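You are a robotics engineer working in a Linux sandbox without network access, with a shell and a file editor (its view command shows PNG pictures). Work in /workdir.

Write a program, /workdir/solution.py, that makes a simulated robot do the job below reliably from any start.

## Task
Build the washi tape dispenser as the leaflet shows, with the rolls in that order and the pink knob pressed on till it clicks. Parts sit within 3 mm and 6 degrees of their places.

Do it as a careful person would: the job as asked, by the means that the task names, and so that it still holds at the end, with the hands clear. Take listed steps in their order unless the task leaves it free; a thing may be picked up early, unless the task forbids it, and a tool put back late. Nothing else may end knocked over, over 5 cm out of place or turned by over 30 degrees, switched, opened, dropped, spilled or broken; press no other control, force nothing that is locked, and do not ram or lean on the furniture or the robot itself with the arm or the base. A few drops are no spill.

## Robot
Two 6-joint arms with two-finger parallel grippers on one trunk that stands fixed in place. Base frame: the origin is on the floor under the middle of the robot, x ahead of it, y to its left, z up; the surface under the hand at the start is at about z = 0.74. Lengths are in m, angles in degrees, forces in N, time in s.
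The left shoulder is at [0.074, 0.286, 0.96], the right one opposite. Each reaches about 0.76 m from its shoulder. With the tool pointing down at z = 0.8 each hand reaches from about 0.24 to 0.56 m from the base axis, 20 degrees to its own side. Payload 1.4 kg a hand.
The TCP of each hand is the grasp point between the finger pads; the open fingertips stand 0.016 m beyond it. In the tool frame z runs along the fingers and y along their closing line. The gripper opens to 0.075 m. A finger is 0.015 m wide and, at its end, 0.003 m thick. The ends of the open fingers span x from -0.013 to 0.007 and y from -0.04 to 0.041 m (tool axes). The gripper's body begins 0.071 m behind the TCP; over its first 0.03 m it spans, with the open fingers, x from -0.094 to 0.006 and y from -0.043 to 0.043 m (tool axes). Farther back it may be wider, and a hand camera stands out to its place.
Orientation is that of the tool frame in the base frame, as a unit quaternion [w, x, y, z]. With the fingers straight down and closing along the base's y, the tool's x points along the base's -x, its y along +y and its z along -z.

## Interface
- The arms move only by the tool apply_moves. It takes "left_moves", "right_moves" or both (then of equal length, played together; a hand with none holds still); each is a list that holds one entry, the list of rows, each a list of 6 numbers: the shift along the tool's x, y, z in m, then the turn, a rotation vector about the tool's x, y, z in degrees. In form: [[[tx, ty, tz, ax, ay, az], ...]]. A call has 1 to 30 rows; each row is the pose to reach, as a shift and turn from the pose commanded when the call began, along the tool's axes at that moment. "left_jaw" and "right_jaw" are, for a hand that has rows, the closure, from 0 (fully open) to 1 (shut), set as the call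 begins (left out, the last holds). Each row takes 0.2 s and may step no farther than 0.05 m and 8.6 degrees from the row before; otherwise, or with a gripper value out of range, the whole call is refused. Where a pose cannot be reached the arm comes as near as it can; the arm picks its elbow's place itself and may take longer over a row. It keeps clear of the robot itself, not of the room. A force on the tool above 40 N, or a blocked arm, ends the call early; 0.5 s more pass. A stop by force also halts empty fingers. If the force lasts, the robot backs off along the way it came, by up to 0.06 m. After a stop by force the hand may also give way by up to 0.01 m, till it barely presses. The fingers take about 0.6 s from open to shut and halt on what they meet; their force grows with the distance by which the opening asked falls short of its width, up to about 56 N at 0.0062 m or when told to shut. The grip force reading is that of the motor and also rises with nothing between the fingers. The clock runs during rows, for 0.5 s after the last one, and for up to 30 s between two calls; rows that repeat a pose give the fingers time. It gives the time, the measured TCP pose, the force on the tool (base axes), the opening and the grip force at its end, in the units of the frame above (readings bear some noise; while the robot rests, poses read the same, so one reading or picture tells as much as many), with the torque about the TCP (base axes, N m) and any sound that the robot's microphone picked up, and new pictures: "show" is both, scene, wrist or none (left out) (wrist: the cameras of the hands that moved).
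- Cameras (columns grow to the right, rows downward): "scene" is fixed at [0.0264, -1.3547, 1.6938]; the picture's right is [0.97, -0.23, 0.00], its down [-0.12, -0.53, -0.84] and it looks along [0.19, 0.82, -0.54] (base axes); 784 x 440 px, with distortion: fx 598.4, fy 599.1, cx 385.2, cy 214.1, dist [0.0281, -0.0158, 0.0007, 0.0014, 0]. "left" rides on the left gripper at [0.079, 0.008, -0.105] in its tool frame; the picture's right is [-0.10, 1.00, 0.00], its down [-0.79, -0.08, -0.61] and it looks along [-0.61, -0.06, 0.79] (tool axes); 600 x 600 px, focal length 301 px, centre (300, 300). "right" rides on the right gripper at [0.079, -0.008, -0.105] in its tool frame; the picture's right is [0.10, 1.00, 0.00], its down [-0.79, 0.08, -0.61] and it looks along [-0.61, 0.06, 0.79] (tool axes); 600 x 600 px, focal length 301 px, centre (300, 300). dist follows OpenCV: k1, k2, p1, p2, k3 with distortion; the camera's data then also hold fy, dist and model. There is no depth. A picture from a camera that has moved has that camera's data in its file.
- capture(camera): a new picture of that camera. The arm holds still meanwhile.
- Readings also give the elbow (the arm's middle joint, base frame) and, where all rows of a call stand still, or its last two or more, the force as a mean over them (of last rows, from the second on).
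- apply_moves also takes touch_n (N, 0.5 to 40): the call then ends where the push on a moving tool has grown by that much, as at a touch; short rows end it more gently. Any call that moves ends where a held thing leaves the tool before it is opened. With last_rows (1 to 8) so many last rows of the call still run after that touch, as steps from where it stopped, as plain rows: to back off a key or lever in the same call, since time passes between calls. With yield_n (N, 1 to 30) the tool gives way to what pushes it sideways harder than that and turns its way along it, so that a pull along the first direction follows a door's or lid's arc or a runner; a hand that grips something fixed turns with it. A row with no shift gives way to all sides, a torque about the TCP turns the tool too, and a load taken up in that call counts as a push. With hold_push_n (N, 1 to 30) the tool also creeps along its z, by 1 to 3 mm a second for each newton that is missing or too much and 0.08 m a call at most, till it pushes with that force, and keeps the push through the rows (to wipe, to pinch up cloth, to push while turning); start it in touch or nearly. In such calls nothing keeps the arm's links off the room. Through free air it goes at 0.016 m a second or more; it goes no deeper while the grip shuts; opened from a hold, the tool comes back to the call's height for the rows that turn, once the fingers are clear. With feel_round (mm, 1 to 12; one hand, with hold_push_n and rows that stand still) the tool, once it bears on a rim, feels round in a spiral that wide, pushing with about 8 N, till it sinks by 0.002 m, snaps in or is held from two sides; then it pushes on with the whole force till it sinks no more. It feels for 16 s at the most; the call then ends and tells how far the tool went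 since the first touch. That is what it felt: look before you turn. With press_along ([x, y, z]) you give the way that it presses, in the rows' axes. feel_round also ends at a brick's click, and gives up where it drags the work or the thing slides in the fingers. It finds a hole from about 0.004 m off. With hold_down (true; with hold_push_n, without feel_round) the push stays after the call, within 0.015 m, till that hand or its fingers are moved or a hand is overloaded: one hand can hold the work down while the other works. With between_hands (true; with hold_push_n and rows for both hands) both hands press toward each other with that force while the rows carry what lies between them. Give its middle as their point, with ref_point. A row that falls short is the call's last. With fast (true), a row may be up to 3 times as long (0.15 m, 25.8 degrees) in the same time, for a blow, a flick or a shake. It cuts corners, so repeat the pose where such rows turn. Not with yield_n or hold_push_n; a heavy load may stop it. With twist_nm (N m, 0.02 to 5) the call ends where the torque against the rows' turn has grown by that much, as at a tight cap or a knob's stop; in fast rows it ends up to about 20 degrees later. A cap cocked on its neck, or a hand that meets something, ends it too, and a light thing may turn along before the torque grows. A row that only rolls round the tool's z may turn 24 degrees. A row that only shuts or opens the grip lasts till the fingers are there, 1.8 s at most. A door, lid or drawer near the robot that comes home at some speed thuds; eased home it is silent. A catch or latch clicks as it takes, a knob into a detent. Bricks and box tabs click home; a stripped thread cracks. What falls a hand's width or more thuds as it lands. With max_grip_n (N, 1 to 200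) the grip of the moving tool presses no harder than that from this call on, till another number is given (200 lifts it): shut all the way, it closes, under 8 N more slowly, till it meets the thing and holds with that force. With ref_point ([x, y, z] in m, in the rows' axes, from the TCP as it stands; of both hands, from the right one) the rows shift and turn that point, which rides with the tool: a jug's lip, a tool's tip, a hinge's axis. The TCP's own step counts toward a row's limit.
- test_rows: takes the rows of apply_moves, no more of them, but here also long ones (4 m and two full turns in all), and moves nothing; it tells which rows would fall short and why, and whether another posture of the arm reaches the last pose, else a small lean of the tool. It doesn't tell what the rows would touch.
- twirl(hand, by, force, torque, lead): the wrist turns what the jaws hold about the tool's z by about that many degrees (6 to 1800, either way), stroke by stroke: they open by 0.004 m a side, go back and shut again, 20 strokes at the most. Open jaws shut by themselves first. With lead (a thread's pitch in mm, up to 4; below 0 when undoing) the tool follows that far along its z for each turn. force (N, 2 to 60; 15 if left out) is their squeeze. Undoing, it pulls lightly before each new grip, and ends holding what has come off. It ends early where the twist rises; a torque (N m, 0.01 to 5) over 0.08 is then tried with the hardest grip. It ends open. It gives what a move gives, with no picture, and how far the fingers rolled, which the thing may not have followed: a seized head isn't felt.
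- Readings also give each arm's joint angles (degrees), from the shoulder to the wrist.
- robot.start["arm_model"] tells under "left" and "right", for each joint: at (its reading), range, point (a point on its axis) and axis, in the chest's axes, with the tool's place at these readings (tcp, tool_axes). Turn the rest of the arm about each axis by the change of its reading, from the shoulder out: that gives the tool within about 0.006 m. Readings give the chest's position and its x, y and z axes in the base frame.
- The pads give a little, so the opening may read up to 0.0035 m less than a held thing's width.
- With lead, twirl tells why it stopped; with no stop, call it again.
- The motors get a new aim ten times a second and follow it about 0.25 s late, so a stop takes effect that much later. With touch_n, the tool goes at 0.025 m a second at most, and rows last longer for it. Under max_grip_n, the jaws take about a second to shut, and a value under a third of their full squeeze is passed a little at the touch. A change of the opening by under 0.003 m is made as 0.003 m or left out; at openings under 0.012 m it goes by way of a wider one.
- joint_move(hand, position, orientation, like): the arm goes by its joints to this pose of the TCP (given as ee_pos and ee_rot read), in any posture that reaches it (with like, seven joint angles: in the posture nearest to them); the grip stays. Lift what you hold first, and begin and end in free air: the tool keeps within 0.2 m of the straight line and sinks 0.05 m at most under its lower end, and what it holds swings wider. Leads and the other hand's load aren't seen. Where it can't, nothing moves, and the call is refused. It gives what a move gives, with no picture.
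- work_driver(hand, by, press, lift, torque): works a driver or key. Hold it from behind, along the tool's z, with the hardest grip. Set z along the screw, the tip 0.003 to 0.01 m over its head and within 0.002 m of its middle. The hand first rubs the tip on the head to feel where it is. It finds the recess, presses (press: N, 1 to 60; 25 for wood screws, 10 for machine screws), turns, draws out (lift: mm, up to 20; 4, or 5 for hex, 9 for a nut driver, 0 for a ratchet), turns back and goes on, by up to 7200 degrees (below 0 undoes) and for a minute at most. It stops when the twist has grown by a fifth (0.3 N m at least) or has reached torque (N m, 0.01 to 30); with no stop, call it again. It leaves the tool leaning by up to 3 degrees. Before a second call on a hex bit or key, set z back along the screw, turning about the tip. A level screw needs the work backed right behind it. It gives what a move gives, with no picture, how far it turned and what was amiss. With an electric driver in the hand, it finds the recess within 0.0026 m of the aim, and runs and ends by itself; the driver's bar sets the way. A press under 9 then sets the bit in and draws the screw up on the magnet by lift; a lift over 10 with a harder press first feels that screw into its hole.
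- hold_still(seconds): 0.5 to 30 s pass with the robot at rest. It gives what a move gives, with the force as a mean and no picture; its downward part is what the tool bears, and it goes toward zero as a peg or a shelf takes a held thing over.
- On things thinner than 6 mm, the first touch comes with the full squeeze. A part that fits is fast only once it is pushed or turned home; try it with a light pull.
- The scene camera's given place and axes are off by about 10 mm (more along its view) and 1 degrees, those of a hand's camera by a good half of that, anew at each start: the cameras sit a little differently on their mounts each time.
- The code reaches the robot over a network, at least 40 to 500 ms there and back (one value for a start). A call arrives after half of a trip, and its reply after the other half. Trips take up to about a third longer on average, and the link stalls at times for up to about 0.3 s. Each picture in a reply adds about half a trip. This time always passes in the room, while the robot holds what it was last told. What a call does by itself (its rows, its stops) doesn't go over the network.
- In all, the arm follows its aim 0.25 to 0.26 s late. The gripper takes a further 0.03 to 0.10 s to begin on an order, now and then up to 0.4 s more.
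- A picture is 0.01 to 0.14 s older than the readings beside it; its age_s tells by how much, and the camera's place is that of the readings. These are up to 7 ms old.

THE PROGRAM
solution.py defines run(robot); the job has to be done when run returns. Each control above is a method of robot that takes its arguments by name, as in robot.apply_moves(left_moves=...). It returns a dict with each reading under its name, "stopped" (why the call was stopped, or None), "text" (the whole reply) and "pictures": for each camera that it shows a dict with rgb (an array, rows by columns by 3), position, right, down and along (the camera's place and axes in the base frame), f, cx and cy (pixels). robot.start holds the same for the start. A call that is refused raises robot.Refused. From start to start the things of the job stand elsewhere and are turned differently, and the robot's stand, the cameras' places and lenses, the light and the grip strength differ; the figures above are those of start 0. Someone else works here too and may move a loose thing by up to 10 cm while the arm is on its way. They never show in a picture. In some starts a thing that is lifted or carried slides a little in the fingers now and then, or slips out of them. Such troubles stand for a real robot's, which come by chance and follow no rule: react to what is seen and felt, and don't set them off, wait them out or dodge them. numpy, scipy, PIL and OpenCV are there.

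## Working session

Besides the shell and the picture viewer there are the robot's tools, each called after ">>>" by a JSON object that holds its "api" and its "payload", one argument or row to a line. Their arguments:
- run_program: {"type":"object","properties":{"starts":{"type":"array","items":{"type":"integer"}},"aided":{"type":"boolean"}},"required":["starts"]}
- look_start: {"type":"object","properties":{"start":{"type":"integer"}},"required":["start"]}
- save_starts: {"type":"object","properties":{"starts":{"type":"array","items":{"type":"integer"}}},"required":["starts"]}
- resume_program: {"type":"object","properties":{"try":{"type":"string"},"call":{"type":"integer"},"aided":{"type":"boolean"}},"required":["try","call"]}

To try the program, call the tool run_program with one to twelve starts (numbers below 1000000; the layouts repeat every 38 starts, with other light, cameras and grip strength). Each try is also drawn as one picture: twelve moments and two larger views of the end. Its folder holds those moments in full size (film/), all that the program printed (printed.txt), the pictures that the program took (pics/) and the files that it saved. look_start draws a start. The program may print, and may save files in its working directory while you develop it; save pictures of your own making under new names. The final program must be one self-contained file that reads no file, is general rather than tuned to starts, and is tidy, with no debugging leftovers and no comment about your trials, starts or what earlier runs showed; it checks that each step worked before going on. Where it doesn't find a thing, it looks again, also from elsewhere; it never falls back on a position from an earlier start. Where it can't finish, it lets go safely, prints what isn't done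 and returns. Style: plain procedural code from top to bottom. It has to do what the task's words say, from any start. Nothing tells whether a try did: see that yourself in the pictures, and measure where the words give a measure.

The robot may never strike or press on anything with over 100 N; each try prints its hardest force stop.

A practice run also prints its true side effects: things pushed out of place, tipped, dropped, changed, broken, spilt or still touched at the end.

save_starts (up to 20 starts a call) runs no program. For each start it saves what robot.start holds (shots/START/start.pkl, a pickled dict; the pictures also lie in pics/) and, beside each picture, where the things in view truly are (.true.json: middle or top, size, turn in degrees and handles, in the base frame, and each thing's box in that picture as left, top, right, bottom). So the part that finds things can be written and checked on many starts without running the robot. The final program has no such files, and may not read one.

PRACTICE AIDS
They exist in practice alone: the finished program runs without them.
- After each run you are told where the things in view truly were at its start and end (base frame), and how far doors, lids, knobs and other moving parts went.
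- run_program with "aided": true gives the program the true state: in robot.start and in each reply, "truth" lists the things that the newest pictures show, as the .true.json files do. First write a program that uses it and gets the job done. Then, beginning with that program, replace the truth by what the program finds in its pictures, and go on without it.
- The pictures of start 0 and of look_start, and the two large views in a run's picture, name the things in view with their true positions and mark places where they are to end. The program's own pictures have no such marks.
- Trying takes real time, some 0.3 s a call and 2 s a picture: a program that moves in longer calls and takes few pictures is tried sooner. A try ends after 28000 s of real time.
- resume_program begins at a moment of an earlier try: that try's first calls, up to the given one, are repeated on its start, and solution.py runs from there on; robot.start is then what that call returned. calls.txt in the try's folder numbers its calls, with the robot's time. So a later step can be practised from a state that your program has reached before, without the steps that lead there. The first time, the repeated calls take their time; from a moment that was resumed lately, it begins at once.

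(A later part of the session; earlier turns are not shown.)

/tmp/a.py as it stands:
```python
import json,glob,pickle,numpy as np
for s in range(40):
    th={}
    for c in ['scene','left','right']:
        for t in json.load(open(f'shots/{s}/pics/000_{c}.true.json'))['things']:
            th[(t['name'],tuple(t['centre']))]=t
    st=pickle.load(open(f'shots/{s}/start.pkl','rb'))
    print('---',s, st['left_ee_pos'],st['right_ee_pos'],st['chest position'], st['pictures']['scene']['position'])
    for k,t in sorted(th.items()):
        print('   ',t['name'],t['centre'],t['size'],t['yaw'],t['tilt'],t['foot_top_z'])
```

```bash
cd /workdir && cat src/e_vision.py src/f_survey.py
```

```text
# ---------------------------------------------------------------- seeing

def view_from(picture, hand):
    arm = arms[hand]
    image = cv2.GaussianBlur(picture["rgb"].astype(np.float32), (0, 0), 0.6)
    return dict(image=image, f=picture["f"], centre=np.array([picture["cx"], picture["cy"]]) - 0.5, hand=hand,
                q=arm["q"], width=arm["width"], camera=tool(hand) @ arm["mount"])


def snap(robot, hand):
    """A view from the hand's camera, taken with the arm at rest."""
    for _ in range(4):
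        before = arms[hand]["motors"]
        reply = send(robot, hand, [arms[hand]["aim"]], rest=0, show="wrist")
        if abs(arms[hand]["motors"] - before).max() < 0.4 * DEG:
            break
        log("still moving", (arms[hand]["motors"] - before) / DEG)
    return log_view(view_from(reply["pictures"][hand], hand))


def pixels(view, points):
    """Pixels of points given in the camera's frame."""
    return points[..., :2] / np.maximum(points[..., 2:], MM) * view["f"] + view["centre"]


def rays_through(view, uv):
    rays = np.c_[(uv - view["centre"]) / view["f"], np.ones(len(uv))] @ view["camera"][:3, :3].T
    return rays / np.linalg.norm(rays, axis=1, keepdims=True)


def in_picture(view, uv, border=0):
    return ((uv >= border) & (uv <= np.array(view["image"].shape[1::-1]) - 1 - border)).all(-1)


def sample(image, uv):
    uv = np.clip(np.rint(uv), 0, np.array(image.shape[1::-1]) - 1).astype(int)
    return image[uv[..., 1], uv[..., 0]]


def surroundings(view, *without):
    """What else the view shows: the room, the camera's own hand and the other arm."""
    hand = view["hand"]
    other = arms[OTHER[hand]]
    own = hand_scene(tool_at(hand, view["q"]), view["width"])[:2] + [(PALM[:1], tool_at(hand, view["q"]))]
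    return [item for item in room(*without) if item[0] is not LEAFLET] + own + hand_scene(tool(OTHER[hand]), other["width"])


def edges(view, solids, T, others, gap=2 * MM):
    """Points on the edges that should show, their normals in the picture and the step of log colour across them."""
    X, eye = inv(view["camera"]) @ T, view["camera"][:3, 3]
    points, tangents = outline(solids, gap, inv(X)[:3, 3])
    seen = carry(X, points)
    uv = pixels(view, seen)
    along = pixels(view, carry(X, points + 0.1 * MM * tangents)) - uv
    length = np.linalg.norm(along, axis=1)
    spaced = np.diff(np.floor(np.cumsum(np.minimum(length * gap / (0.1 * MM) / 2, 1)) + 0.5), prepend=0) > 0
    keep = spaced & (seen[:, 2] > 0.03) & in_picture(view, uv, 4) & (length * seen[:, 2] > 0.02 * MM * view["f"])
    points, seen, uv, normals = points[keep], seen[keep], uv[keep], along[keep, ::-1] * [-1, 1] / length[keep, None]
    scene = [(solids, T)] + others
    keep = cast(scene, eye, rays_through(view, uv))[0] > np.linalg.norm(seen, axis=1) - MM
    points, uv, normals = points[keep], uv[keep], normals[keep]
    beside = uv + np.array([-3, -0.75, 0.75, 3])[:, None, None] * normals
    rays = rays_through(view, beside.reshape(-1, 2))
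    depth, colour, owner = cast(scene, eye, rays)
    x, y, z = carry(inv(tool_at(view["hand"], view["q"])), eye + rays * np.minimum(depth, 1)[:, None]).T
    colour -= 1.3 * ((owner == 0) & (view["width"] < 0.02) & (abs(y) < 0.01) & (abs(x + 0.04) < 0.03) & (abs(z) < 0.025))[:, None]
    steps = np.diff(colour.reshape(4, -1, 3), axis=0)
    size = np.linalg.norm(steps, axis=2)
    keep = (size[1] > 0.25) & (size[[0, 2]].max(0) < 0.5 * size[1]) & (owner.reshape(4, -1)[1:3] == 0).any(0)
    return points[keep], normals[keep], steps[1, keep]


def edge_hits(view, uv, normals, steps, reach):
    """Along each normal: where the picture has steps of the expected kind, and how strong they are."""
    offsets = np.arange(-reach - 1, reach + 2.0)
    profile = 0
    for aside in (-1.5, 0, 1.5):
        line = (uv + aside * normals[:, ::-1] * [1, -1])[:, None] + offsets[:, None] * normals[:, None]
        profile += cv2.remap(view["image"], line.astype(np.float32), None, cv2.INTER_LINEAR, borderMode=cv2.BORDER_REPLICATE) / 3
    level = cv2.blur(profile, (9, 1), borderType=cv2.BORDER_REPLICATE)[:, 1:-1] if reach > 5 else profile.mean(1, keepdims=True)
    change = (profile[:, 2:] - profile[:, :-2]) / (level + 8)
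    wanted = steps - 0.8 * steps.mean(1, keepdims=True)
    wanted /= np.linalg.norm(wanted, axis=1, keepdims=True)
    size = np.linalg.norm(change, axis=2)
    strength = np.sqrt(np.maximum(np.einsum("nlc,nc->nl", change, wanted), 0) * size)
    a, b, c = strength[:, :-2], strength[:, 1:-1], strength[:, 2:]
    peak = (b > a) & (b >= c) & (b > 0.06) & (b > 0.45 * size[:, 1:-1])
    return (offsets[2:-2] + peak * 0.5 * (a - c) / np.minimum(a - 2 * b + c, -1e-6),
            np.minimum(peak * b / (0.35 * np.linalg.norm(steps, axis=1, keepdims=True)), 1))


def fit(view, solids, expected, others, spread, axes=np.eye(4), reaches=(14, 6, 3), start=None):
    """Moves a model onto its edges in the picture. The spread (mm, degrees) about the expected pose is along the axes.

    Returns the pose and the share of its edges that were found.
    """
    turned = np.kron(np.eye(2), axes[:3, :3].T @ expected[:3, :3])
    prior = turned.T @ np.diag((np.array(spread) * ([MM] * 3 + [DEG] * 3)) ** -2.0) @ turned
    T = expected if start is None else start
    to_camera = inv(view["camera"])
    for reach in reaches:
        points, normals, steps = edges(view, solids, T, others)
        if len(points) < 10:
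            return expected, 0.0
        uv = pixels(view, carry(to_camera @ T, points))
        places, strengths = edge_hits(view, uv, normals, steps, reach)
        each = np.arange(len(points))
        for width in np.geomspace(0.7 * reach, max(1, reach / 6), 6):
            X = to_camera @ T
            seen = carry(X, points)
            misses = places - ((pixels(view, seen) - uv) * normals).sum(1, keepdims=True)
            scores = strengths / (1 + (misses / width) ** 2) ** 2
            best = scores.argmax(1)
            miss, weight = misses[each, best], scores[each, best] / width**2
            pull = np.c_[normals, -(normals * seen[:, :2]).sum(1) / seen[:, 2]] * view["f"] / seen[:, 2:] @ X[:3, :3]
            J = np.c_[pull, np.cross(points, pull)]
            T = T @ pose(np.linalg.solve(J.T @ (J * weight[:, None]) + prior, J.T @ (weight * miss) - prior @ unpose(inv(expected) @ T)))
    good = (abs(miss) < 1.2) & (strengths[each, best] > 0.2)
    log_fit(view, T, points, good)
    return T, float(good.mean())


def best_of(view, solids, T, candidates, others):
    """Among many poses near T, the one whose edges lie best on the picture's."""
    level = np.log(cv2.GaussianBlur(view["image"], (0, 0), 2.4) + 10)
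    slopes = np.stack([cv2.Sobel(level, -1, 1, 0), cv2.Sobel(level, -1, 0, 1)], -1).reshape(*level.shape[:2], 6) / 8
    points, normals, steps = edges(view, solids, T, others, 5 * MM)
    if len(points) < 10:
        return T
    wanted = (steps[:, :, None] * normals[:, None]).reshape(-1, 6) / np.linalg.norm(steps, axis=1, keepdims=True)
    scores = [np.clip((sample(slopes, pixels(view, carry(batch, points))) * wanted).sum(2), 0, 0.07).mean(1)
              for batch in np.array_split(inv(view["camera"]) @ candidates, len(candidates) // 500 + 1)]
    return candidates[np.concatenate(scores).argmax()]


def levels(view):
    """The picture's log colours, with its colour cast taken out by the board's known colour."""
    if "levels" not in view:
        level = np.log(view["image"] + 5)
        uv = np.mgrid[10:600:20, 10:600:20].reshape(2, -1).T
        bare = abs(cast(surroundings(view), view["camera"][:3, 3], rays_through(view, uv))[1] - np.log(SLATE)).max(1) < 0.01
        if bare.sum() > 40:
            off = np.median(sample(level, uv[bare]) - np.log(np.array(SLATE) + 5), 0)
            level -= np.clip(off - off.mean(), -0.1, 0.1).astype(np.float32)
        view["levels"] = level
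    return view["levels"]


def likeness(view, colour):
    """For each pixel, from 0 to 1, how well it suits this colour in light or shade."""
    if colour not in view:
        own = np.log(np.array(colour, np.float32) + 5)
        strength = np.linalg.norm(own - own.mean())
        hue = (own - own.mean()) / strength
        difference = levels(view) - own
        brightness = difference.mean(2)
        along, across = difference @ hue, difference @ np.cross(hue, np.ones(3, np.float32) / 3**0.5)
        tint = (along / max(0.16, 0.42 * strength)) ** 2 + (across / 0.17) ** 2
        darkest = {WHITE: -0.85, WOOD: -1.6}.get(colour, -1.3)
        view[colour] = (brightness > darkest) * (brightness < (0.3 if colour == WALNUT else 0.6)) / (1 + tint**3)
    return view[colour]


def coloured(view, what, T, others):
    """The share of the thing that is in sight, and how well that part has its colour."""
    uv = pixels(view, carry(inv(view["camera"]) @ T, what["inner"][:150]))
    rays = rays_through(view, uv)
    _, colour, owner = cast([(what["solids"], T)] + others, view["camera"][:3, 3], rays)
    tint = colour - np.log(what["colour"])
    seen = in_picture(view, uv) & (owner == 0)
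    own = seen & (np.ptp(tint, axis=1) < 0.01)
    if own.sum() < 6:
        return seen.mean(), 0.0
    return seen.mean(), np.average(sample(likeness(view, what["colour"]), uv[own]), weights=np.exp(3 * tint[own, 0]))


def guesses(view, what, rest, yaws, count):
    """Scores and poses, best first, at which the outline of a resting thing would enclose its colour in the picture."""
    match, eye = likeness(view, what["colour"]), view["camera"][:3, 3]
    size = what["inner"].std(0).max()
    stride = 3 if size < 0.04 else 4
    near = cv2.blur(match, (9, 9)) > 0.2
    if what["hollow"]:
        near = cv2.morphologyEx(near.astype(np.uint8), cv2.MORPH_CLOSE, np.ones((91, 91), np.uint8)) > 0
    uv = np.argwhere(cv2.dilate(near.astype(np.uint8), np.ones((11, 11), np.uint8))[::stride, ::stride])[:, ::-1] * stride
    rays = rays_through(view, uv)
    rays = rays[rays[:, 2] < -0.25]
    spots = eye + rays * ((rest[2, 3] - eye[2]) / rays[:, 2:])
    spots += rays * (-BOARD_THICKNESS / rays[:, 2] * ~on_board(spots))[:, None]
    spots = spots[may_lie(what, spots)]
    spots = spots[::len(spots) // 4000 + 1]
    heights = what["inner"] @ rest[2, :3]
    probes = what["inner"][heights > (np.percentile(heights, 75) if what["hollow"] or what["colour"] == WHITE else -1)][:60]
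    around = np.array([np.cos(np.arange(16) * np.pi / 8), np.sin(np.arange(16) * np.pi / 8)])
    corners = np.vstack([body["corners"] for body in what["solids"]])
    to_camera, found, chosen = inv(view["camera"]), [], []
    centres = carry(to_camera, spots)[:, None]
    for turned in rz(yaws) @ rest:
        R = to_camera[:3, :3] @ turned[:3, :3]
        score = sample(match, pixels(view, centres + probes @ R.T)).mean(1)
        likely = np.flatnonzero(score > 0.4)
        rim = pixels(view, centres[likely] + corners @ R.T)
        ring = np.take_along_axis(rim, (rim @ around).argmax(1)[..., None], 1) + 3.5 * around.T
        score = score[likely] - 0.8 * np.where(in_picture(view, ring), sample(match, ring), 0.5).mean(1)
        found += [(score[k], shift(*(spots[likely[k]] - turned[:3, 3])) @ turned) for k in np.argsort(-score)[:30]]
    for score, T in sorted(found, key=lambda item: -item[0]):
        if score > 0.35 and len(chosen) < count and all(np.linalg.norm((T - U)[:3, 3]) > 2 * size for _, U in chosen):
            chosen.append((score, T))
    return chosen


def on_board(spots, margin=0.0):
    """Whether these points are over the board; all are, as long as its place is not known."""
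    boards = [T for solids, T in fixtures if solids is BOARD]
    return outside(BOARD[0], carry(inv(boards[0]), spots) * [1, 1, 0] - [0, 0, 7 * MM]) < margin if boards else spots[:, 0] > 0


def may_lie(what, spots):
    """Whether a thing may be at these points: in front of the leaflet, and on the board if it looks like the table."""
    x, y = spots[:, 0], spots[:, 1]
    leaflets = [T for solids, T in fixtures if solids is LEAFLET]
    if not leaflets:
        return (x > 0.3) & (x < 0.72) & (abs(y) < 0.35)
    if what["colour"] == WOOD:
        return on_board(spots, 5 * MM)
    return (x > 0.15) & (x < leaflets[0][0, 3] + 0.13) & (abs(y - leaflets[0][1, 3]) < 0.55)


# ---------------------------------------------------------------- calibration
# The readings are off by joint offsets, a shifted foot and a shifted camera. The open fingers in the picture tell
# where the camera sits, and pictures of the dispenser's base from several sides tell the rest.

def begin(robot):
    start = robot.start
    for hand in HANDS:
        axes, picture = start["arm_model"][hand]["point"], start["pictures"][hand]
        foot = shift(*(np.array(start["chest position"]) + [axes[0][0], axes[0][1], axes[1][2]]))
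        mount = inv(read_pose(start, hand)) @ read_camera(picture)
        arms[hand] = dict(foot=foot, true_foot=foot, offsets=np.zeros(6), mount=mount, given_mount=mount, q=np.zeros(6),
                          park=angles(inv(foot) @ shift(0.28, 0.47 * SIDE[hand], 0.97) @ DOWN), views=[])
    note(start)
    kinds = {"base": BASE, "dowel": DOWEL, "left cheek": CHEEK, "right cheek": CHEEK, "bar": BAR, "knob": KNOB, **ROLLS}
    things.update({name: dict(kind=what, on=None, pose=None, last=np.array([0.4, 0, BOARD_TOP])) for name, what in kinds.items()})
    fixtures[:] = [(PLATFORM, shift(z=arms["left"]["foot"][2, 3])), (TABLE, shift(0.6, 0, BOARD_TOP))]
    for hand in HANDS:
        take_aim(robot, hand)


def place_base(T):
    things["base"]["pose"] = T
    fixtures[2:4] = [(BOARD, T), (LEAFLET, T)]


def rough_base(view, expected):
    """The base's pose in a view whose camera may be some degrees off."""
    X = inv(view["camera"]) @ expected
    sight = X[:3, 3] / np.linalg.norm(X[:3, 3])
    grid = np.arange(-0.17, 0.171, 0.012)
    turns = products(products(turn(0, grid), turn(1, grid)), np.array([pose(np.r_[0, 0, 0, sight * a * DEG]) for a in (-7, -3.5, 0, 3.5, 7)]))
    others = surroundings(view, "base")[-6:]
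    T = best_of(view, BASE["solids"], expected, view["camera"] @ turns @ X, [(BOARD, expected)] + others)
    found = []
    for pockets in (0, 1, -1):
        start = T @ shift(y=pockets * POCKET_PITCH)
        found.append(fit(view, BASE["solids"], expected, [(BOARD, start)] + others, (20, 20, 20, 6, 6, 6), reaches=(16, 10, 6, 3, 3), start=start))
        if found[-1][1] > 0.93:
            break
    return max(found, key=lambda item: item[1])


def find_base(robot, hand):
    for x, y, pitch in ((0.38, 0.06, 18), (0.46, 0.0, 25), (0.36, 0.2, 15), (0.3, -0.03, 10)):
        travel(robot, hand, shift(x, y * SIDE[hand], 0.98) @ ry(-pitch) @ DOWN)
        view = snap(robot, hand)
        found = [rough_base(view, T) for _, T in guesses(view, BASE, shift(z=BOARD_TOP), BASE["yaws"][0], 2)]
        T, share = max(found, key=lambda item: item[1], default=(None, 0))
        log("first base view", share)
        if share > 0.8:
            arms[hand]["views"].append(dict(view, base=inv(view["camera"]) @ T))
            return T
    raise Failed("the dispenser's base is not in sight")


def base_views(hand, count):
    """Tool poses that show the base, as unlike each other as the arm allows."""
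    turns = products(products(rz(np.arange(-100, 101, 20)), ry(-np.arange(-10, 51, 15))), rx([-25, 0, 25]) @ DOWN)
    tools = shift(*things["base"]["pose"][:3, 3]) @ products(turns, shift(x=[-0.015, -0.03], z=[-0.12, -0.19]))
    q = angles_for(hand, tools)
    q = q[(leeway(hand, q) > 8) & (tools[:, 2, 3] > BOARD_TOP + 0.10)]
    q = q[arm_clearance(hand, q, FULL_OPENING, obstacles(hand)) > 0.025]
    chosen = [arms[hand]["q"]]
    for _ in range(count):
        chosen.append(q[np.linalg.norm((q[:, None] - chosen) * [2, 1, 1, 1, 1.5, 0.7], axis=2).min(1).argmax()])
    return tool_at(hand, np.array(sorted(chosen[1:], key=lambda q: q[5])))


def calibrate_mount(hand, views):
    """The camera's place on the hand, from the fingers' outline in the mean of some views."""
    arm = arms[hand]
    view = dict(views[0], image=np.mean([view["image"] for view in views], 0), camera=arm["given_mount"])
    shapes = [[hull(body["corners"] / MM + [0, s * view["width"] / 2 / MM, 0]) for body in FINGERS[s]] for s in (1, -1)]
    tips, roots = [[solid(shape, BLACK) for finger in shapes for shape in finger[part]] for part in (slice(2), slice(2, 3))]
    across, along = np.arange(-14, 15) * MM, np.arange(-20, 21, 2) * MM
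    shifts = view["camera"] @ shift(*np.meshgrid(across, across, along)).reshape(-1, 4, 4) @ inv(view["camera"])
    T = best_of(view, tips, shift(), shifts, [(roots + PALM[:1], shift())])
    T, share = fit(view, tips, shift(), [(roots + PALM[:1], T)], (6, 6, 8, 0.4, 0.4, 0.4), reaches=(5, 3, 3), start=T)
    arm["finger_mount"] = inv(T) @ arm["given_mount"] if share > 0.5 else None
    log("mount", hand, share, unpose(inv(arm["given_mount"]) @ inv(T) @ arm["given_mount"]) / ([MM] * 3 + [DEG] * 3))


def calibrate():
    """Fits both arms' errors and the base's place to all views of the base."""
    base = things["base"]["pose"]
    scale = np.r_[np.tile([3 * DEG] * 6 + [9 * MM] * 3 + [0.4 * DEG] * 3 + [4 * MM] * 3 + [0.5 * DEG] * 3, 2), 0.1, 0.1, 10 * DEG]
    hands = [hand for hand in HANDS if arms[hand]["views"]]
    angles_seen = {hand: np.array([view["q"] for view in arms[hand]["views"]]) for hand in hands}
    bases_seen = {hand: np.array([view["base"] for view in arms[hand]["views"]]) for hand in hands}

    def adopt(x):
        for hand, errors in zip(HANDS, (x * scale)[:36].reshape(2, 3, 6)):
            arm = arms[hand]
            arm.update(offsets=errors[0], true_foot=arm["foot"] @ pose(errors[1]), mount=arm["given_mount"] @ pose(errors[2]))
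        dx, dy, yaw = (x * scale)[36:]
        return shift(base[0, 3] + dx, base[1, 3] + dy, BOARD_TOP) @ turn(2, yaw)

    def misfit(x):
        T, misses = adopt(x), [x]
        for hand in hands:
            arm = arms[hand]
            seen = tool_at(hand, angles_seen[hand]) @ arm["mount"] @ bases_seen[hand]
            misses.append((unpose(inv(T) @ seen) / ([1.0 * MM] * 3 + [0.3 * DEG] * 3)).ravel())
            if arm.get("finger_mount") is not None:
                misses.append(unpose(inv(arm["mount"]) @ arm["finger_mount"]) / ([0.7 * MM] * 3 + [0.3 * DEG] * 3))
        return np.concatenate(misses)

    result = least_squares(misfit, np.zeros(39), loss="soft_l1", f_scale=2.0, max_nfev=25)
    place_base(adopt(result.x))
    log("calibrated", np.sqrt(np.mean(result.fun[39:] ** 2)), things["base"]["pose"][:3, 3] / MM)


def calibrate_arm(robot, hand):
    arm = arms[hand]
    T = find_base(robot, hand)
    if things["base"]["pose"] is None:
        place_base(shift(T[0, 3], T[1, 3], BOARD_TOP))
    calibrate()
    views = []
    for target in base_views(hand, 6):
        travel(robot, hand, target)
        view = snap(robot, hand)
        views.append(view)
        T, share = rough_base(view, things["base"]["pose"])
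        log("base view", share)
        if share > 0.8:
            arm["views"].append(dict(view, base=inv(view["camera"]) @ T))
            calibrate()
    calibrate_mount(hand, views)
    calibrate()


# ---------------------------------------------------------------- finding the parts

def measure(view, name, expected, spread, search=False):
    """A thing's pose near where it is expected, or with search farther off, and from 0 to 1 how surely it is there."""
    what, others = things[name]["kind"], surroundings(view, name)
    T, share = fit(view, what["solids"], expected, others, spread, reaches=(8, 5, 3))
    if search and share < 0.9:
        far, far_share = fit(view, what["solids"], expected, others, np.array(spread) * [2, 2, 1, 2.5, 2.5, 2], reaches=(24, 16, 10, 5, 3))
        if far_share > share + 0.04:
            T, share = far, far_share
    in_sight, match = coloured(view, what, T, others)
    log("measure", name, share, in_sight, match, unpose(T @ shift(*-expected[:3, 3]) @ inv(expected @ shift(*-expected[:3, 3])))[3:] / DEG, (T - expected)[:3, 3] / MM)
    return T, share * min(1, match / (0.45 if what["hollow"] else 0.7)) * min(1, in_sight / 0.3)


def spot(views, name, heights=(0,)):
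    """Searches views for a thing that lies about. Notes its pose and tells whether it was found."""
    what, best, best_pose = things[name]["kind"], 0.55, None
    taken = [(other["kind"]["solids"], where(key)) for key, other in things.items() if key != name and other["pose"] is not None]
    for height in heights:
        for rest, yaws in zip(what["rests"], what["yaws"]):
            found = [(score - 0.5 * np.linalg.norm((T - view["camera"])[:3, 3]), view, T) for view in views
                     for score, T in guesses(view, what, shift(z=BOARD_TOP + height) @ rest, yaws, 4 if what["colour"] == WOOD else 2)
                     if clearance(carry(T, what["inner"]), taken).min() > -4 * MM]
            for _, view, T in sorted(found, key=lambda item: -item[0])[:5]:
                for spread, doubt in (((10, 10, 1, 1, 1, 10), 0), ((10, 10, 4, 10, 10, 10), 0.08)):
                    fitted, sureness = measure(view, name, T, spread)
                    if sureness - doubt > best:
                        best, best_pose = sureness - doubt, fitted
                    if not 0.3 < sureness < 0.85:
                        break
                if best > 0.85:
                    break
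            if best > 0.75:
                break
    log("spot", name, best, None if best_pose is None else best_pose[:3, 3] / MM)
    if best_pose is not None:
        things[name]["pose"] = best_pose
    return best_pose is not None


def overviews(robot, hand, places):
    """Views of the table from places given as (x, y) from the base, towards this hand's side, and the tool's pitch."""
    base, views = things["base"]["pose"], []
    for x, y, pitch in places:
        target = shift(min(base[0, 3] + x, 0.56), base[1, 3] + y * SIDE[hand], 0.96) @ ry(-pitch) @ DOWN
        try:
            travel(robot, hand, target)
        except Failed:
            continue
        views.append(snap(robot, hand))
    return views


def survey(robot):
    views = []
    for hand in HANDS:
        park(robot, OTHER[hand])
        calibrate_arm(robot, hand)
        views += overviews(robot, hand, [(-0.17, 0.06, 0), (-0.02, 0.22, 20), (-0.17, 0.28, 0)])
    for view in views:
        view["camera"] = tool_at(view["hand"], view["q"]) @ arms[view["hand"]]["mount"]
    for name in list(things)[1:]:
        spot(views, name)
    cheeks = [things[hand + " cheek"] for hand in HANDS]
    if all(cheek["pose"] is not None for cheek in cheeks) and cheeks[0]["pose"][1, 3] < cheeks[1]["pose"][1, 3]:
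        cheeks[0]["pose"], cheeks[1]["pose"] = cheeks[1]["pose"], cheeks[0]["pose"]
    for name, stand in (("left cheek", CHEEK_HOLDER), ("right cheek", CHEEK_HOLDER), ("dowel", DOWEL_RESTS)):
        if things[name]["pose"] is not None:
            T = where(name)
            fixtures.append((stand, shift(*T[:3, 3]) @ turn(2, np.arctan2(-T[0, 1], T[1, 1]))))
```

```bash
cd /workdir && cat src/g_plan.py src/h_hands.py exp/a.py exp/first.py exp/nudge.py
```

```text
# ---------------------------------------------------------------- choosing grasps

PLAY, RELAY_COST = 14 * MM, 2.5


def reach_cost(hand, tools, approach):
    """Grows as the arm nears its limits at these tool poses or at the start of their approach; inf beyond them."""
    ends = np.array([tools, shift(*approach) @ tools])
    q = angles_for(hand, ends)
    spare = leeway(hand, q).min(0)
    cost = 4 * np.exp(-np.maximum(spare, 0) / 7) + 0.15 * ((q[0] / [2, 9, 9, 2, 1, 2]) ** 2).sum(-1)
    return np.where((spare > 0) & (tools[..., 2, 2] < -0.2), cost, np.inf)


def hold_costs(hand, what, poses, scene, approach, play, least_gap=0.0):
    """For each pose of a part and each of its grasps: the cost of holding it so, and the tool's pose.

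    The fingers need play beyond the part's width.
    """
    costs, chosen = [], []
    for hold in what["grasps"]:
        tools = poses[:, None] @ what["symmetries"] @ hold["tool"]
        cost = reach_cost(hand, tools, approach)
        order = np.argsort(cost, 1)[:, :8 if len(poses) == 1 else 3]
        tools, cost = np.take_along_axis(tools, order[..., None, None], 1), np.take_along_axis(cost, order, 1)
        able = np.isfinite(cost)
        if able.any():
            gap = arm_clearance(hand, angles_for(hand, tools[able]), min(hold["width"] + play, FULL_OPENING), scene)
            cost[able] += np.where(gap > least_gap, 3 * np.exp(-np.maximum(gap, least_gap) / (3 * MM)), np.inf)
        best = np.arange(len(poses)), cost.argmin(1)
        costs.append(cost[best])
        chosen.append(tools[best])
    return np.stack(costs, 1), np.stack(chosen, 1)


def best_hold(hand, name, T, hold, approach=UP, play=PLAY):
    """The easiest tool pose for this grasp of the part at T, among those that its symmetry allows."""
    what = dict(things[name]["kind"], grasps=[hold])
    cost, tools = hold_costs(hand, what, T[None], hindrances(name, T), approach, play, -3 * MM)
    if not np.isfinite(cost[0, 0]):
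        raise Failed("no room for the hand")
    return tools[0, 0]


def hindrances(name, T):
    """The scene for a hand that holds a part at T; the rolls in the pockets give way to the fingers."""
    among_rolls = name in ROLLS and np.linalg.norm((inv(where("base")) @ T - GOALS[name])[:3, 3]) < 0.01
    return room(name, *[key for key in ROLLS if among_rolls and things[key]["on"] == "base"])


def free_spots(name, count):
    """Places on the board with the most room around them, where both hands reach."""
    grid = np.array([(x, y, BOARD_TOP + 0.012) for x in np.arange(0.28, 0.56, 0.015) for y in np.arange(-0.3, 0.31, 0.015)])
    x, y, _ = carry(inv(fixtures[2][1]), grid).T
    grid = grid[(x > -0.175) & (x < 0.07) & (abs(y) < 0.35)]
    merit = clearance(grid, room(name)[4:], 0.09) - 0.12 * abs(grid[:, 1])
    spots = []
    for i in np.argsort(-merit):
        if len(spots) < count and all(np.linalg.norm(grid[i] - spot) > 0.05 for spot in spots):
            spots.append(grid[i])
    return np.array(spots) * [1, 1, 0] + [0, 0, BOARD_TOP]


def plan(name, goal):
    """The hand and tool pose to pick a part with, and where to set it down for a new grasp (None: at its goal)."""
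    what, scene = things[name]["kind"], room(name)
    prices = np.array([hold["cost"] for hold in what["grasps"]])
    picks, onward, stops = {}, {}, {hand: [None] * len(prices) for hand in HANDS}
    for hand in HANDS:
        picks[hand] = hold_costs(hand, what, where(name)[None], scene, UP, PLAY)
        onward[hand] = hold_costs(hand, what, goal[None], hindrances(name, goal), what["approach"], 3 * MM)[0][0] + prices
        onward[hand][[hand not in what["hands"] or not hold["final"] for hold in what["grasps"]]] = np.inf
    if min((picks[hand][0][0] + onward[hand]).min() for hand in HANDS) > RELAY_COST:
        rests = np.array([rz(yaw) @ rest for rest, yaws in what["stands"] for yaw in yaws])
        places = products(shift(*free_spots(name, 8).T), rests)
        places = places[clearance(carry(places, what["skin"]), scene[4:], 0.02).min(1) > 0.012]
        there = {hand: hold_costs(hand, what, places, scene, UP, PLAY)[0] for hand in HANDS}
        for _ in range(2):
            remaining = RELAY_COST + np.min([(there[hand] + onward[hand]).min(1) for hand in HANDS], 0)
            for hand in HANDS:
                relayed = there[hand] + remaining[:, None] + prices
                for g in np.flatnonzero(relayed.min(0) < onward[hand]):
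                    onward[hand][g], stops[hand][g] = relayed[:, g].min(), places[relayed[:, g].argmin()]
    hand = min(HANDS, key=lambda hand: (picks[hand][0][0] + onward[hand]).min())
    total = picks[hand][0][0] + onward[hand]
    g = total.argmin()
    log("plan", name, hand, g, picks[hand][0][0][g], onward[hand][g], None if stops[hand][g] is None else unpose(stops[hand][g]) / ([MM] * 3 + [DEG] * 3))
    if not np.isfinite(total[g]):
        raise Failed("no grasp within reach")
    return hand, what["grasps"][g], stops[hand][g]


# ---------------------------------------------------------------- picking and placing

def distance(A, B):
    return np.linalg.norm((A - B)[:3, 3])


def find(robot, name):
    """Searches the table for a part that is not where it was."""
    things[name].update(on=None, pose=None)
    for hand in sorted(HANDS, key=lambda hand: -SIDE[hand] * things[name]["last"][1]):
        set_jaw(robot, hand, FULL_OPENING)
        park(robot, OTHER[hand])
        if spot(overviews(robot, hand, [(-0.17, 0.06, 0), (-0.02, 0.22, 20), (-0.17, 0.28, 0)]), name):
            return
    raise Failed(f"the {name} is not in sight")


def see_base(view):
    """Measures where the base stands, by its own edges and those of the cheeks in it."""
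    cheeks = [name for name in ("left cheek", "right cheek") if things[name]["on"] == "base"]
    solids = BASE["solids"] + [moved(body, GOALS[name][:3, 3]) for name in cheeks for body in CHEEK["solids"]]
    T, share = fit(view, solids, where("base"), surroundings(view, "base", *cheeks), (3, 3, 2, 1, 1, 1.5), reaches=(10, 5, 3))
    log("base", share, dp(inv(where("base")) @ T))
    if share < 0.55:
        raise Failed("the base is not where it was")
    record("base", T)


def see_grip(view, name, least_share=0.6):
    """Measures how a part sits in the fingers. A large slip is believed only if it suits the picture better."""
    hand, solids, others = view["hand"], things[name]["kind"]["solids"], surroundings(view, name)
    T, share = fit(view, solids, where(name), others, (1.5, 0.7, 1.5, 1, 3, 1), tool(hand), (4, 3))
    log("grip", name, share, dp(inv(tool(hand)) @ T @ inv(things[name]["pose"])))
    if share < 0.9:
        slipped, wide_share = fit(view, solids, where(name), others, (6, 0.7, 6, 1, 12, 1), tool(hand), (22, 16, 10, 5, 3))
        log("grip wide", name, wide_share, dp(inv(tool(hand)) @ slipped @ inv(things[name]["pose"])))
        if wide_share > share + 0.08:
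            T, share = slipped, wide_share
    if share > least_share:
        record(name, T, hand)


def inspect(robot, hand, name, near):
    """Holds a part before the bare board, close to the pose near, and measures how it sits in the fingers."""
    arm, grip, scene = arms[hand], things[name]["pose"], obstacles(hand)
    steps = np.arange(-0.12, 0.121, 0.03)
    tools = products(shift(*np.meshgrid(steps, steps, (0, 0.03))).reshape(-1, 4, 4) @ near @ inv(grip), ry([0, 12]))
    tools = tools[leeway(hand, angles_for(hand, tools)) > 1]
    tools = tools[arm_clearance(hand, angles_for(hand, tools), arm["width"], scene, load_of(hand)) > 0.012]
    margin = 0.02 * np.c_[np.cos(np.arange(60)), np.sin(np.arange(60)), np.zeros(60)]
    sights = carry(inv(arm["mount"]) @ grip, things[name]["kind"]["inner"][:60]) + margin
    sights /= np.linalg.norm(sights, axis=1, keepdims=True)
    merits = []
    for T in tools:
        camera = T @ arm["mount"]
        bare = abs(cast(scene[2:], camera[:3, 3], sights @ camera[:3, :3].T)[1] - np.log(SLATE)).max(1) < 0.01
        merits.append(bare.mean() - np.linalg.norm(unpose(inv(T @ grip) @ near) * [1.2, 1.2, 1.2, 0.3, 0.3, 0.3]))
    if merits:
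        travel(robot, hand, tools[np.argmax(merits)])
    see_grip(snap(robot, hand), name)


def take_hold(robot, hand, name, hold):
    """Shuts the fingers on a part after a close look. Returns its pose in the tool's frame."""
    what = things[name]["kind"]
    set_jaw(robot, hand, hold["width"] + PLAY)
    for _ in range(3):
        expected = where(name)
        travel(robot, hand, shift(*UP) @ best_hold(hand, name, expected, hold))
        T, sureness = measure(snap(robot, hand), name, expected, (5, 5, 1.5, 4, 4, 5), search=True)
        if sureness < 0.6:
            lose(name)
            raise Failed(f"the {name} is not where it was")
        record(name, T, things[name]["on"])
        if distance(T, expected) < 5 * MM:
            break
    tools = T @ what["symmetries"] @ hold["tool"]
    target = tools[np.einsum("nij,ij->n", tools[:, :3, :3], tool(hand)[:3, :3]).argmax()]
    slide(robot, hand, target)
    settle(robot, hand, target, 1.6 * MM, 2)
    log("at grasp", dp(inv(target) @ tool(hand)))
    set_jaw(robot, hand, 0, what["squeeze"])
    log("width", arms[hand]["width"] / MM, hold["width"] / MM)
    if not -5 * MM < arms[hand]["width"] - hold["width"] < 2 * MM:
        raise Failed(f"the fingers missed the {name}")
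    x, _, z, _, pitch, _ = unpose(inv(tool(hand)) @ target)
    return pose([x, 0, z, 0, pitch, 0]) @ inv(target) @ T


def pick(robot, hand, name, hold):
    park(robot, OTHER[hand])
    grip = take_hold(robot, hand, name, hold)
    things[name].update(on=hand, width=arms[hand]["width"], pose=grip)
    slide(robot, hand, shift(*UP) @ tool(hand))


def carrying_pose(hand, name, T, approach, play):
    """The part's pose, alike to T by symmetry, at which the hand that has it is most at ease."""
    grip = things[name]["pose"]
    return best_hold(hand, name, T, dict(tool=inv(grip), width=arms[hand]["width"]), approach, play) @ grip


def bring_to(robot, hand, name, T, move=slide, **options):
    return move(robot, hand, T @ inv(things[name]["pose"]), **options)


def let_go(robot, hand, name, width, on=None):
    T = where(name)
    set_jaw(robot, hand, width)
    record(name, T, on)
    slide(robot, hand, shift(*UP) @ tool(hand))


def set_down(robot, hand, name, hold, place):
    T = carrying_pose(hand, name, place, UP, PLAY)
    bring_to(robot, hand, name, shift(z=0.015) @ T, travel)
    see_grip(snap(robot, hand), name)
    bring_to(robot, hand, name, shift(z=-MM) @ T)
    log("set down", dp(inv(shift(*T[:3, 3])) @ where(name) @ inv(T) @ shift(*T[:3, 3])))
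    let_go(robot, hand, name, hold["width"] + PLAY)


def entry(name, end, aside):
    """A part's way into its place, in the base's frame: one end of its foot goes in first and finds the end wall."""
    axis, half, foot, depth, tilt = things[name]["kind"]["tenon"]
    along, across = np.eye(3)[axis] * end, np.eye(3)[1 - axis]
    edge = shift(*(half * along + [0, 0, foot]))
    dip = 2 * half * np.sin(tilt * DEG)
    stages = np.array([(1, -2.5, depth + 5 * MM), (1, -2.5, depth - dip - MM), (1, 1.5, depth - dip - 2 * MM),
                       (0.5, 1, depth / 2 - dip / 2 - 3 * MM), (0, 0, -4 * MM)])
    steps = [stages[0]] + [step for a, b, n in zip(stages, stages[1:], (5, 4, 3, 3)) for step in np.linspace(a, b, n + 1)[1:]]
    return np.array([shift(*(along * inward * MM * bool(tilt) + across * aside + [0, 0, height])) @ GOALS[name] @ edge
                     @ pose(np.r_[0, 0, 0, np.cross([0, 0, 1], along) * lean * tilt * DEG]) @ inv(edge) for lean, inward, height in steps])


def offset(name):
    """How far a part is from its goal, along the base's axes."""
    return (inv(where("base")) @ where(name) - GOALS[name])[:3, 3]


def seat(robot, hand, name, hold):
    """Lowers a part into its mortise, pocket or slot."""
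    goal = where("base") @ GOALS[name]
    spin = inv(goal) @ carrying_pose(hand, name, goal, UP, 3 * MM)

    def tools(poses):
        return where("base") @ poses @ spin @ inv(things[name]["pose"])

    end = min((1, -1), key=lambda end: reach_cost(hand, tools(entry(name, end, 0)[0]), UP))
    for aside in np.array([0, 0, 0.5, -0.5, 0, 1, -1, 0.5, -0.5, 1.5, -1.5, 0]) * MM:
        inspect(robot, hand, name, shift(z=0.012) @ where("base") @ entry(name, end, 0)[0] @ spin)
        travel(robot, hand, shift(z=0.008) @ tools(entry(name, end, 0)[0]))
        view = snap(robot, hand)
        see_base(view)
        see_grip(view, name, 0.8)
        way = tools(entry(name, end, aside))
        follow(robot, hand, angles_for(hand, np.concatenate([way[:1], way])))
        view = snap(robot, hand)
        see_base(view)
        log("down", name, aside / MM, offset(name) / MM, arms[hand]["force"])
        if offset(name)[2] < 2.5 * MM:
            break
        slide(robot, hand, shift(z=0.012) @ way[0])
    else:
        raise Failed(f"the {name} does not go in")
    if DBG.get("again", 0) > 0:
        DBG["again"] -= 1
        slide(robot, hand, shift(z=0.025) @ tool(hand))
        return seat(robot, hand, name, hold)
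    let_go(robot, hand, name, hold["width"] + (3 * MM if name in ROLLS else 10 * MM), "base")
    things[name]["pose"] = GOALS[name]
    view = snap(robot, hand)
    see_base(view)
    T, sureness = measure(view, name, where(name), (1, 1, 2, 3, 3, 3))
    log("seated", name, sureness, dp(inv(where(name)) @ T))


def axle_pose(out, x=0.0, z=0.0):
    """The dowel's pose in the base's frame, so far out of its place; its tip is off by x and z at the right cheek."""
    hole = shift(AXLE_X, CHEEK_Y, AXLE_Z)
    return hole @ turn(2, x / (2 * CHEEK_Y)) @ turn(0, -z / (2 * CHEEK_Y)) @ inv(hole) @ shift(y=out) @ GOALS["dowel"]


def thread(robot, hand, name, hold):
    """Pushes the dowel through the cheeks and rolls."""
    goal = where("base") @ GOALS[name]
    spin = inv(goal) @ carrying_pose(hand, name, goal, DOWEL["approach"], 3 * MM)

    def tool_for(*place):
        return where("base") @ axle_pose(*place) @ spin @ inv(things[name]["pose"])

    inspect(robot, hand, name, shift(z=0.02) @ where("base") @ axle_pose(0.18) @ spin)
    travel(robot, hand, tool_for(0.18))
    for out in (0.178, 0.162, 0.14, 0.08, 0.025, 0.014, 0.004, -0.001):
        view = snap(robot, hand)
        see_base(view)
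        if out > 0.15:
            see_grip(view, name)
        log("dowel at", dp(inv(where("base") @ GOALS[name] @ spin) @ where(name)), carry(inv(where("base") @ GOALS[name]) @ where(name), np.array([[0, -0.08, 0]]))[0] / MM, arms[hand]["force"])
        slide(robot, hand, tool_for(out), pace=0.3)
    see_base(snap(robot, hand))
    log("dowel at", offset(name) / MM, arms[hand]["force"])
    let_go(robot, hand, name, hold["width"] + 10 * MM, "base")


def bring(robot, name):
    for _ in range(8):
        try:
            if things[name]["pose"] is None:
                find(robot, name)
            hand, hold, stop = plan(name, where("base") @ GOALS[name])
            pick(robot, hand, name, hold)
            if stop is None:
                return {"dowel": thread, "knob": press}.get(name, seat)(robot, hand, name, hold)
            set_down(robot, hand, name, hold, stop)
        except Failed as why:
            log("FAILED", why)
            if things[name]["on"] is not None:
                raise
    raise Failed("too many tries")
def jac(q):
    T=links(q)[3]
    return np.array([np.r_[(links(q+1e-6*e)[3]-T)[:3,3],Rotation.from_matrix(links(q+1e-6*e)[3][:3,:3]@T[:3,:3].T).as_rotvec()]/1e-6 for e in np.eye(6)])
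def both(robot,aims,n=5):
    rows={}
    for h in HANDS:
        way=np.linspace(arms[h]['aim'],aims[h],n+1)[1:]; way=np.vstack([way,way[-1:],way[-1:]])
        rows[h+'_moves']=[(unpose(inv(links(arms[h]["aim"])[3]) @ links(way)[3]) / ([1] * 3 + [DEG] * 3)).tolist()]
        arms[h]['aim']=aims[h]
    reply=robot.apply_moves(**rows); note(reply)
    for h in HANDS: log_reply(h,reply)
    return reply
def press(robot, hand, name, hold):
    goal = where("base") @ GOALS[name]
    spin = inv(goal) @ carrying_pose(hand, name, goal, KNOB["approach"], 3 * MM)
    def tool_for(out, x=0, z=0): return where("base") @ shift(x, -out, z) @ GOALS[name] @ spin @ inv(things[name]["pose"])
    inspect(robot, hand, name, shift(z=0.02,y=-0.03) @ goal @ spin)
    travel(robot, hand, tool_for(0.025))
    things['dowel']['pose']=GOALS['dowel']
    hold=DOWEL['grasps'][1]; set_jaw(robot,'left',0.042)
    travel(robot,'left',shift(*UP)@best_hold('left','dowel',where('dowel'),hold)); see_base(snap(robot,'left'))
    T=best_hold('left','dowel',where('dowel'),hold); slide(robot,'left',T); settle(robot,'left',T); set_jaw(robot,'left',0,56)
    things['dowel']['pose']=GOALS['dowel']
    dump_state()
    for out in (0.015,0.006):
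        view=snap(robot,hand); see_base(view); see_grip(view,name)
        log('knob',offset(name)/MM,arms[hand]['force'])
        slide(robot,hand,tool_for(out),pace=0.2)
    slide(robot,hand,tool_for(0),pace=0.2)
    q0={h:arms[h]['aim'] for h in HANDS}; T0={h:tool(h) for h in HANDS}
    K=np.array([75,75,75,14,12,10])
    def lead(h,F):
        q=arms[h]['q']; p=inv(tool(h))@where('dowel')
        J=((tool_at(h,q+1e-5*np.eye(6))-tool(h))@p)[:,:3,3]/1e-5
        return J@(where('base')[:3,:3]@[0,-SIDE[h]*F,-0.12*F])/K
    for d in (3,6,9,12,15,18,21,24,27,30,0):
        if d==0 or not heard:
          r=both(robot,{h:q0[h]+lead(h,d) for h in HANDS},n=5 if d else 12)
          if 'click' in r['text']: heard.append(1)
          view=snap(robot,hand)
          try: see_base(view); see_grip(view,name)
          except Failed as e: log(e)
          log('push',d,offset(name)/MM,arms['left']['force'],arms['right']['force'],[ dp(inv(T0[h])@tool(h))[3:] for h in HANDS],[ (tool(h)-T0[h])[:3,3]/MM for h in HANDS])
          if r['stopped']: break
    set_jaw(robot,'left',0.045); let_go(robot,hand,name,0.045,'base'); snap(robot,hand)
def run(robot):
    robot=restore(robot)
    for hand in HANDS: take_aim(robot,hand)
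    things['yellow'].update(on=None,pose=shift(.447,-.255,.7535)@rx(-90))
    things['dowel']['pose']=shift(.255,.033,.7665)
    for name in ["dowel","knob"]:
        try: bring(robot,name)
        except Failed as e: log("GAVE UP",name,e); return
        dump_state()
heard=[]
def run(robot):
    robot=Counting(robot); begin(robot); survey(robot); dump_state()
    for name in ["left cheek","right cheek",*ROLLS]:
        try: bring(robot,name)
        except Failed as e: log("GAVE UP",name,e); return
        dump_state()
import itertools
SCATTER=np.array([.12,.25,.2,.2,.15,.15])*DEG
def nudge(robot,hand,T,gain,rest=1):
    arm=arms[hand]; q=arm['q']; now=tool(hand); scale=np.array([MM]*3+[2*DEG]*3)
    J=(unpose(inv(now)@tool_at(hand,q+1e-5*np.eye(6)))/1e-5/scale).T; want=unpose(inv(now)@T)/scale
    best=(want@want,np.zeros(6))
    for used in itertools.product((False,True),repeat=6):
        used=np.array(used)
        if not used.any(): continue
        d=np.zeros(6); d[used]=np.linalg.lstsq(J[:,used],want,rcond=None)[0]
        cost=((J@d-want)**2).sum()+gain*((J*SCATTER)[:,used]**2).sum()
        if cost<best[0]: best=(cost,d)
    d=best[1]
    send(robot,hand,[arm['motors']+d+np.sign(d)*FRICTION],rest=rest)
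    return d
def run(robot):
    robot=restore(robot); hand='right'
    for h in HANDS: take_aim(robot,h)
    park(robot,'left')
    rng=np.random.default_rng(0)
    for q in ([10,52,74,70,44,-100],[34,36,85,40,-8,-32]):
        T0=tool_at(hand,np.array(q)*DEG); travel(robot,hand,T0)
        for mode in ('slide',1,0.3):
            E=[]
            for k in range(14):
                T=shift(*rng.uniform(-2.5,2.5,3)*MM)@T0
                es=[]
                for i in range(2):
                    q1=arms[hand]['q']
                    if mode=='slide': slide(robot,hand,T); d=0*q1
                    else: d=nudge(robot,hand,T,mode)
                    es.append((tool(hand)-T)[:3,3]/MM)
                    log('N',mode,d/DEG,(arms[hand]['q']-q1)/DEG,es[-1])
                E.append(es)
            E=np.array(E); log('RES',mode,np.sqrt((E**2).mean(0)).ravel(),dp(inv(T0)@tool(hand))[3:])
```

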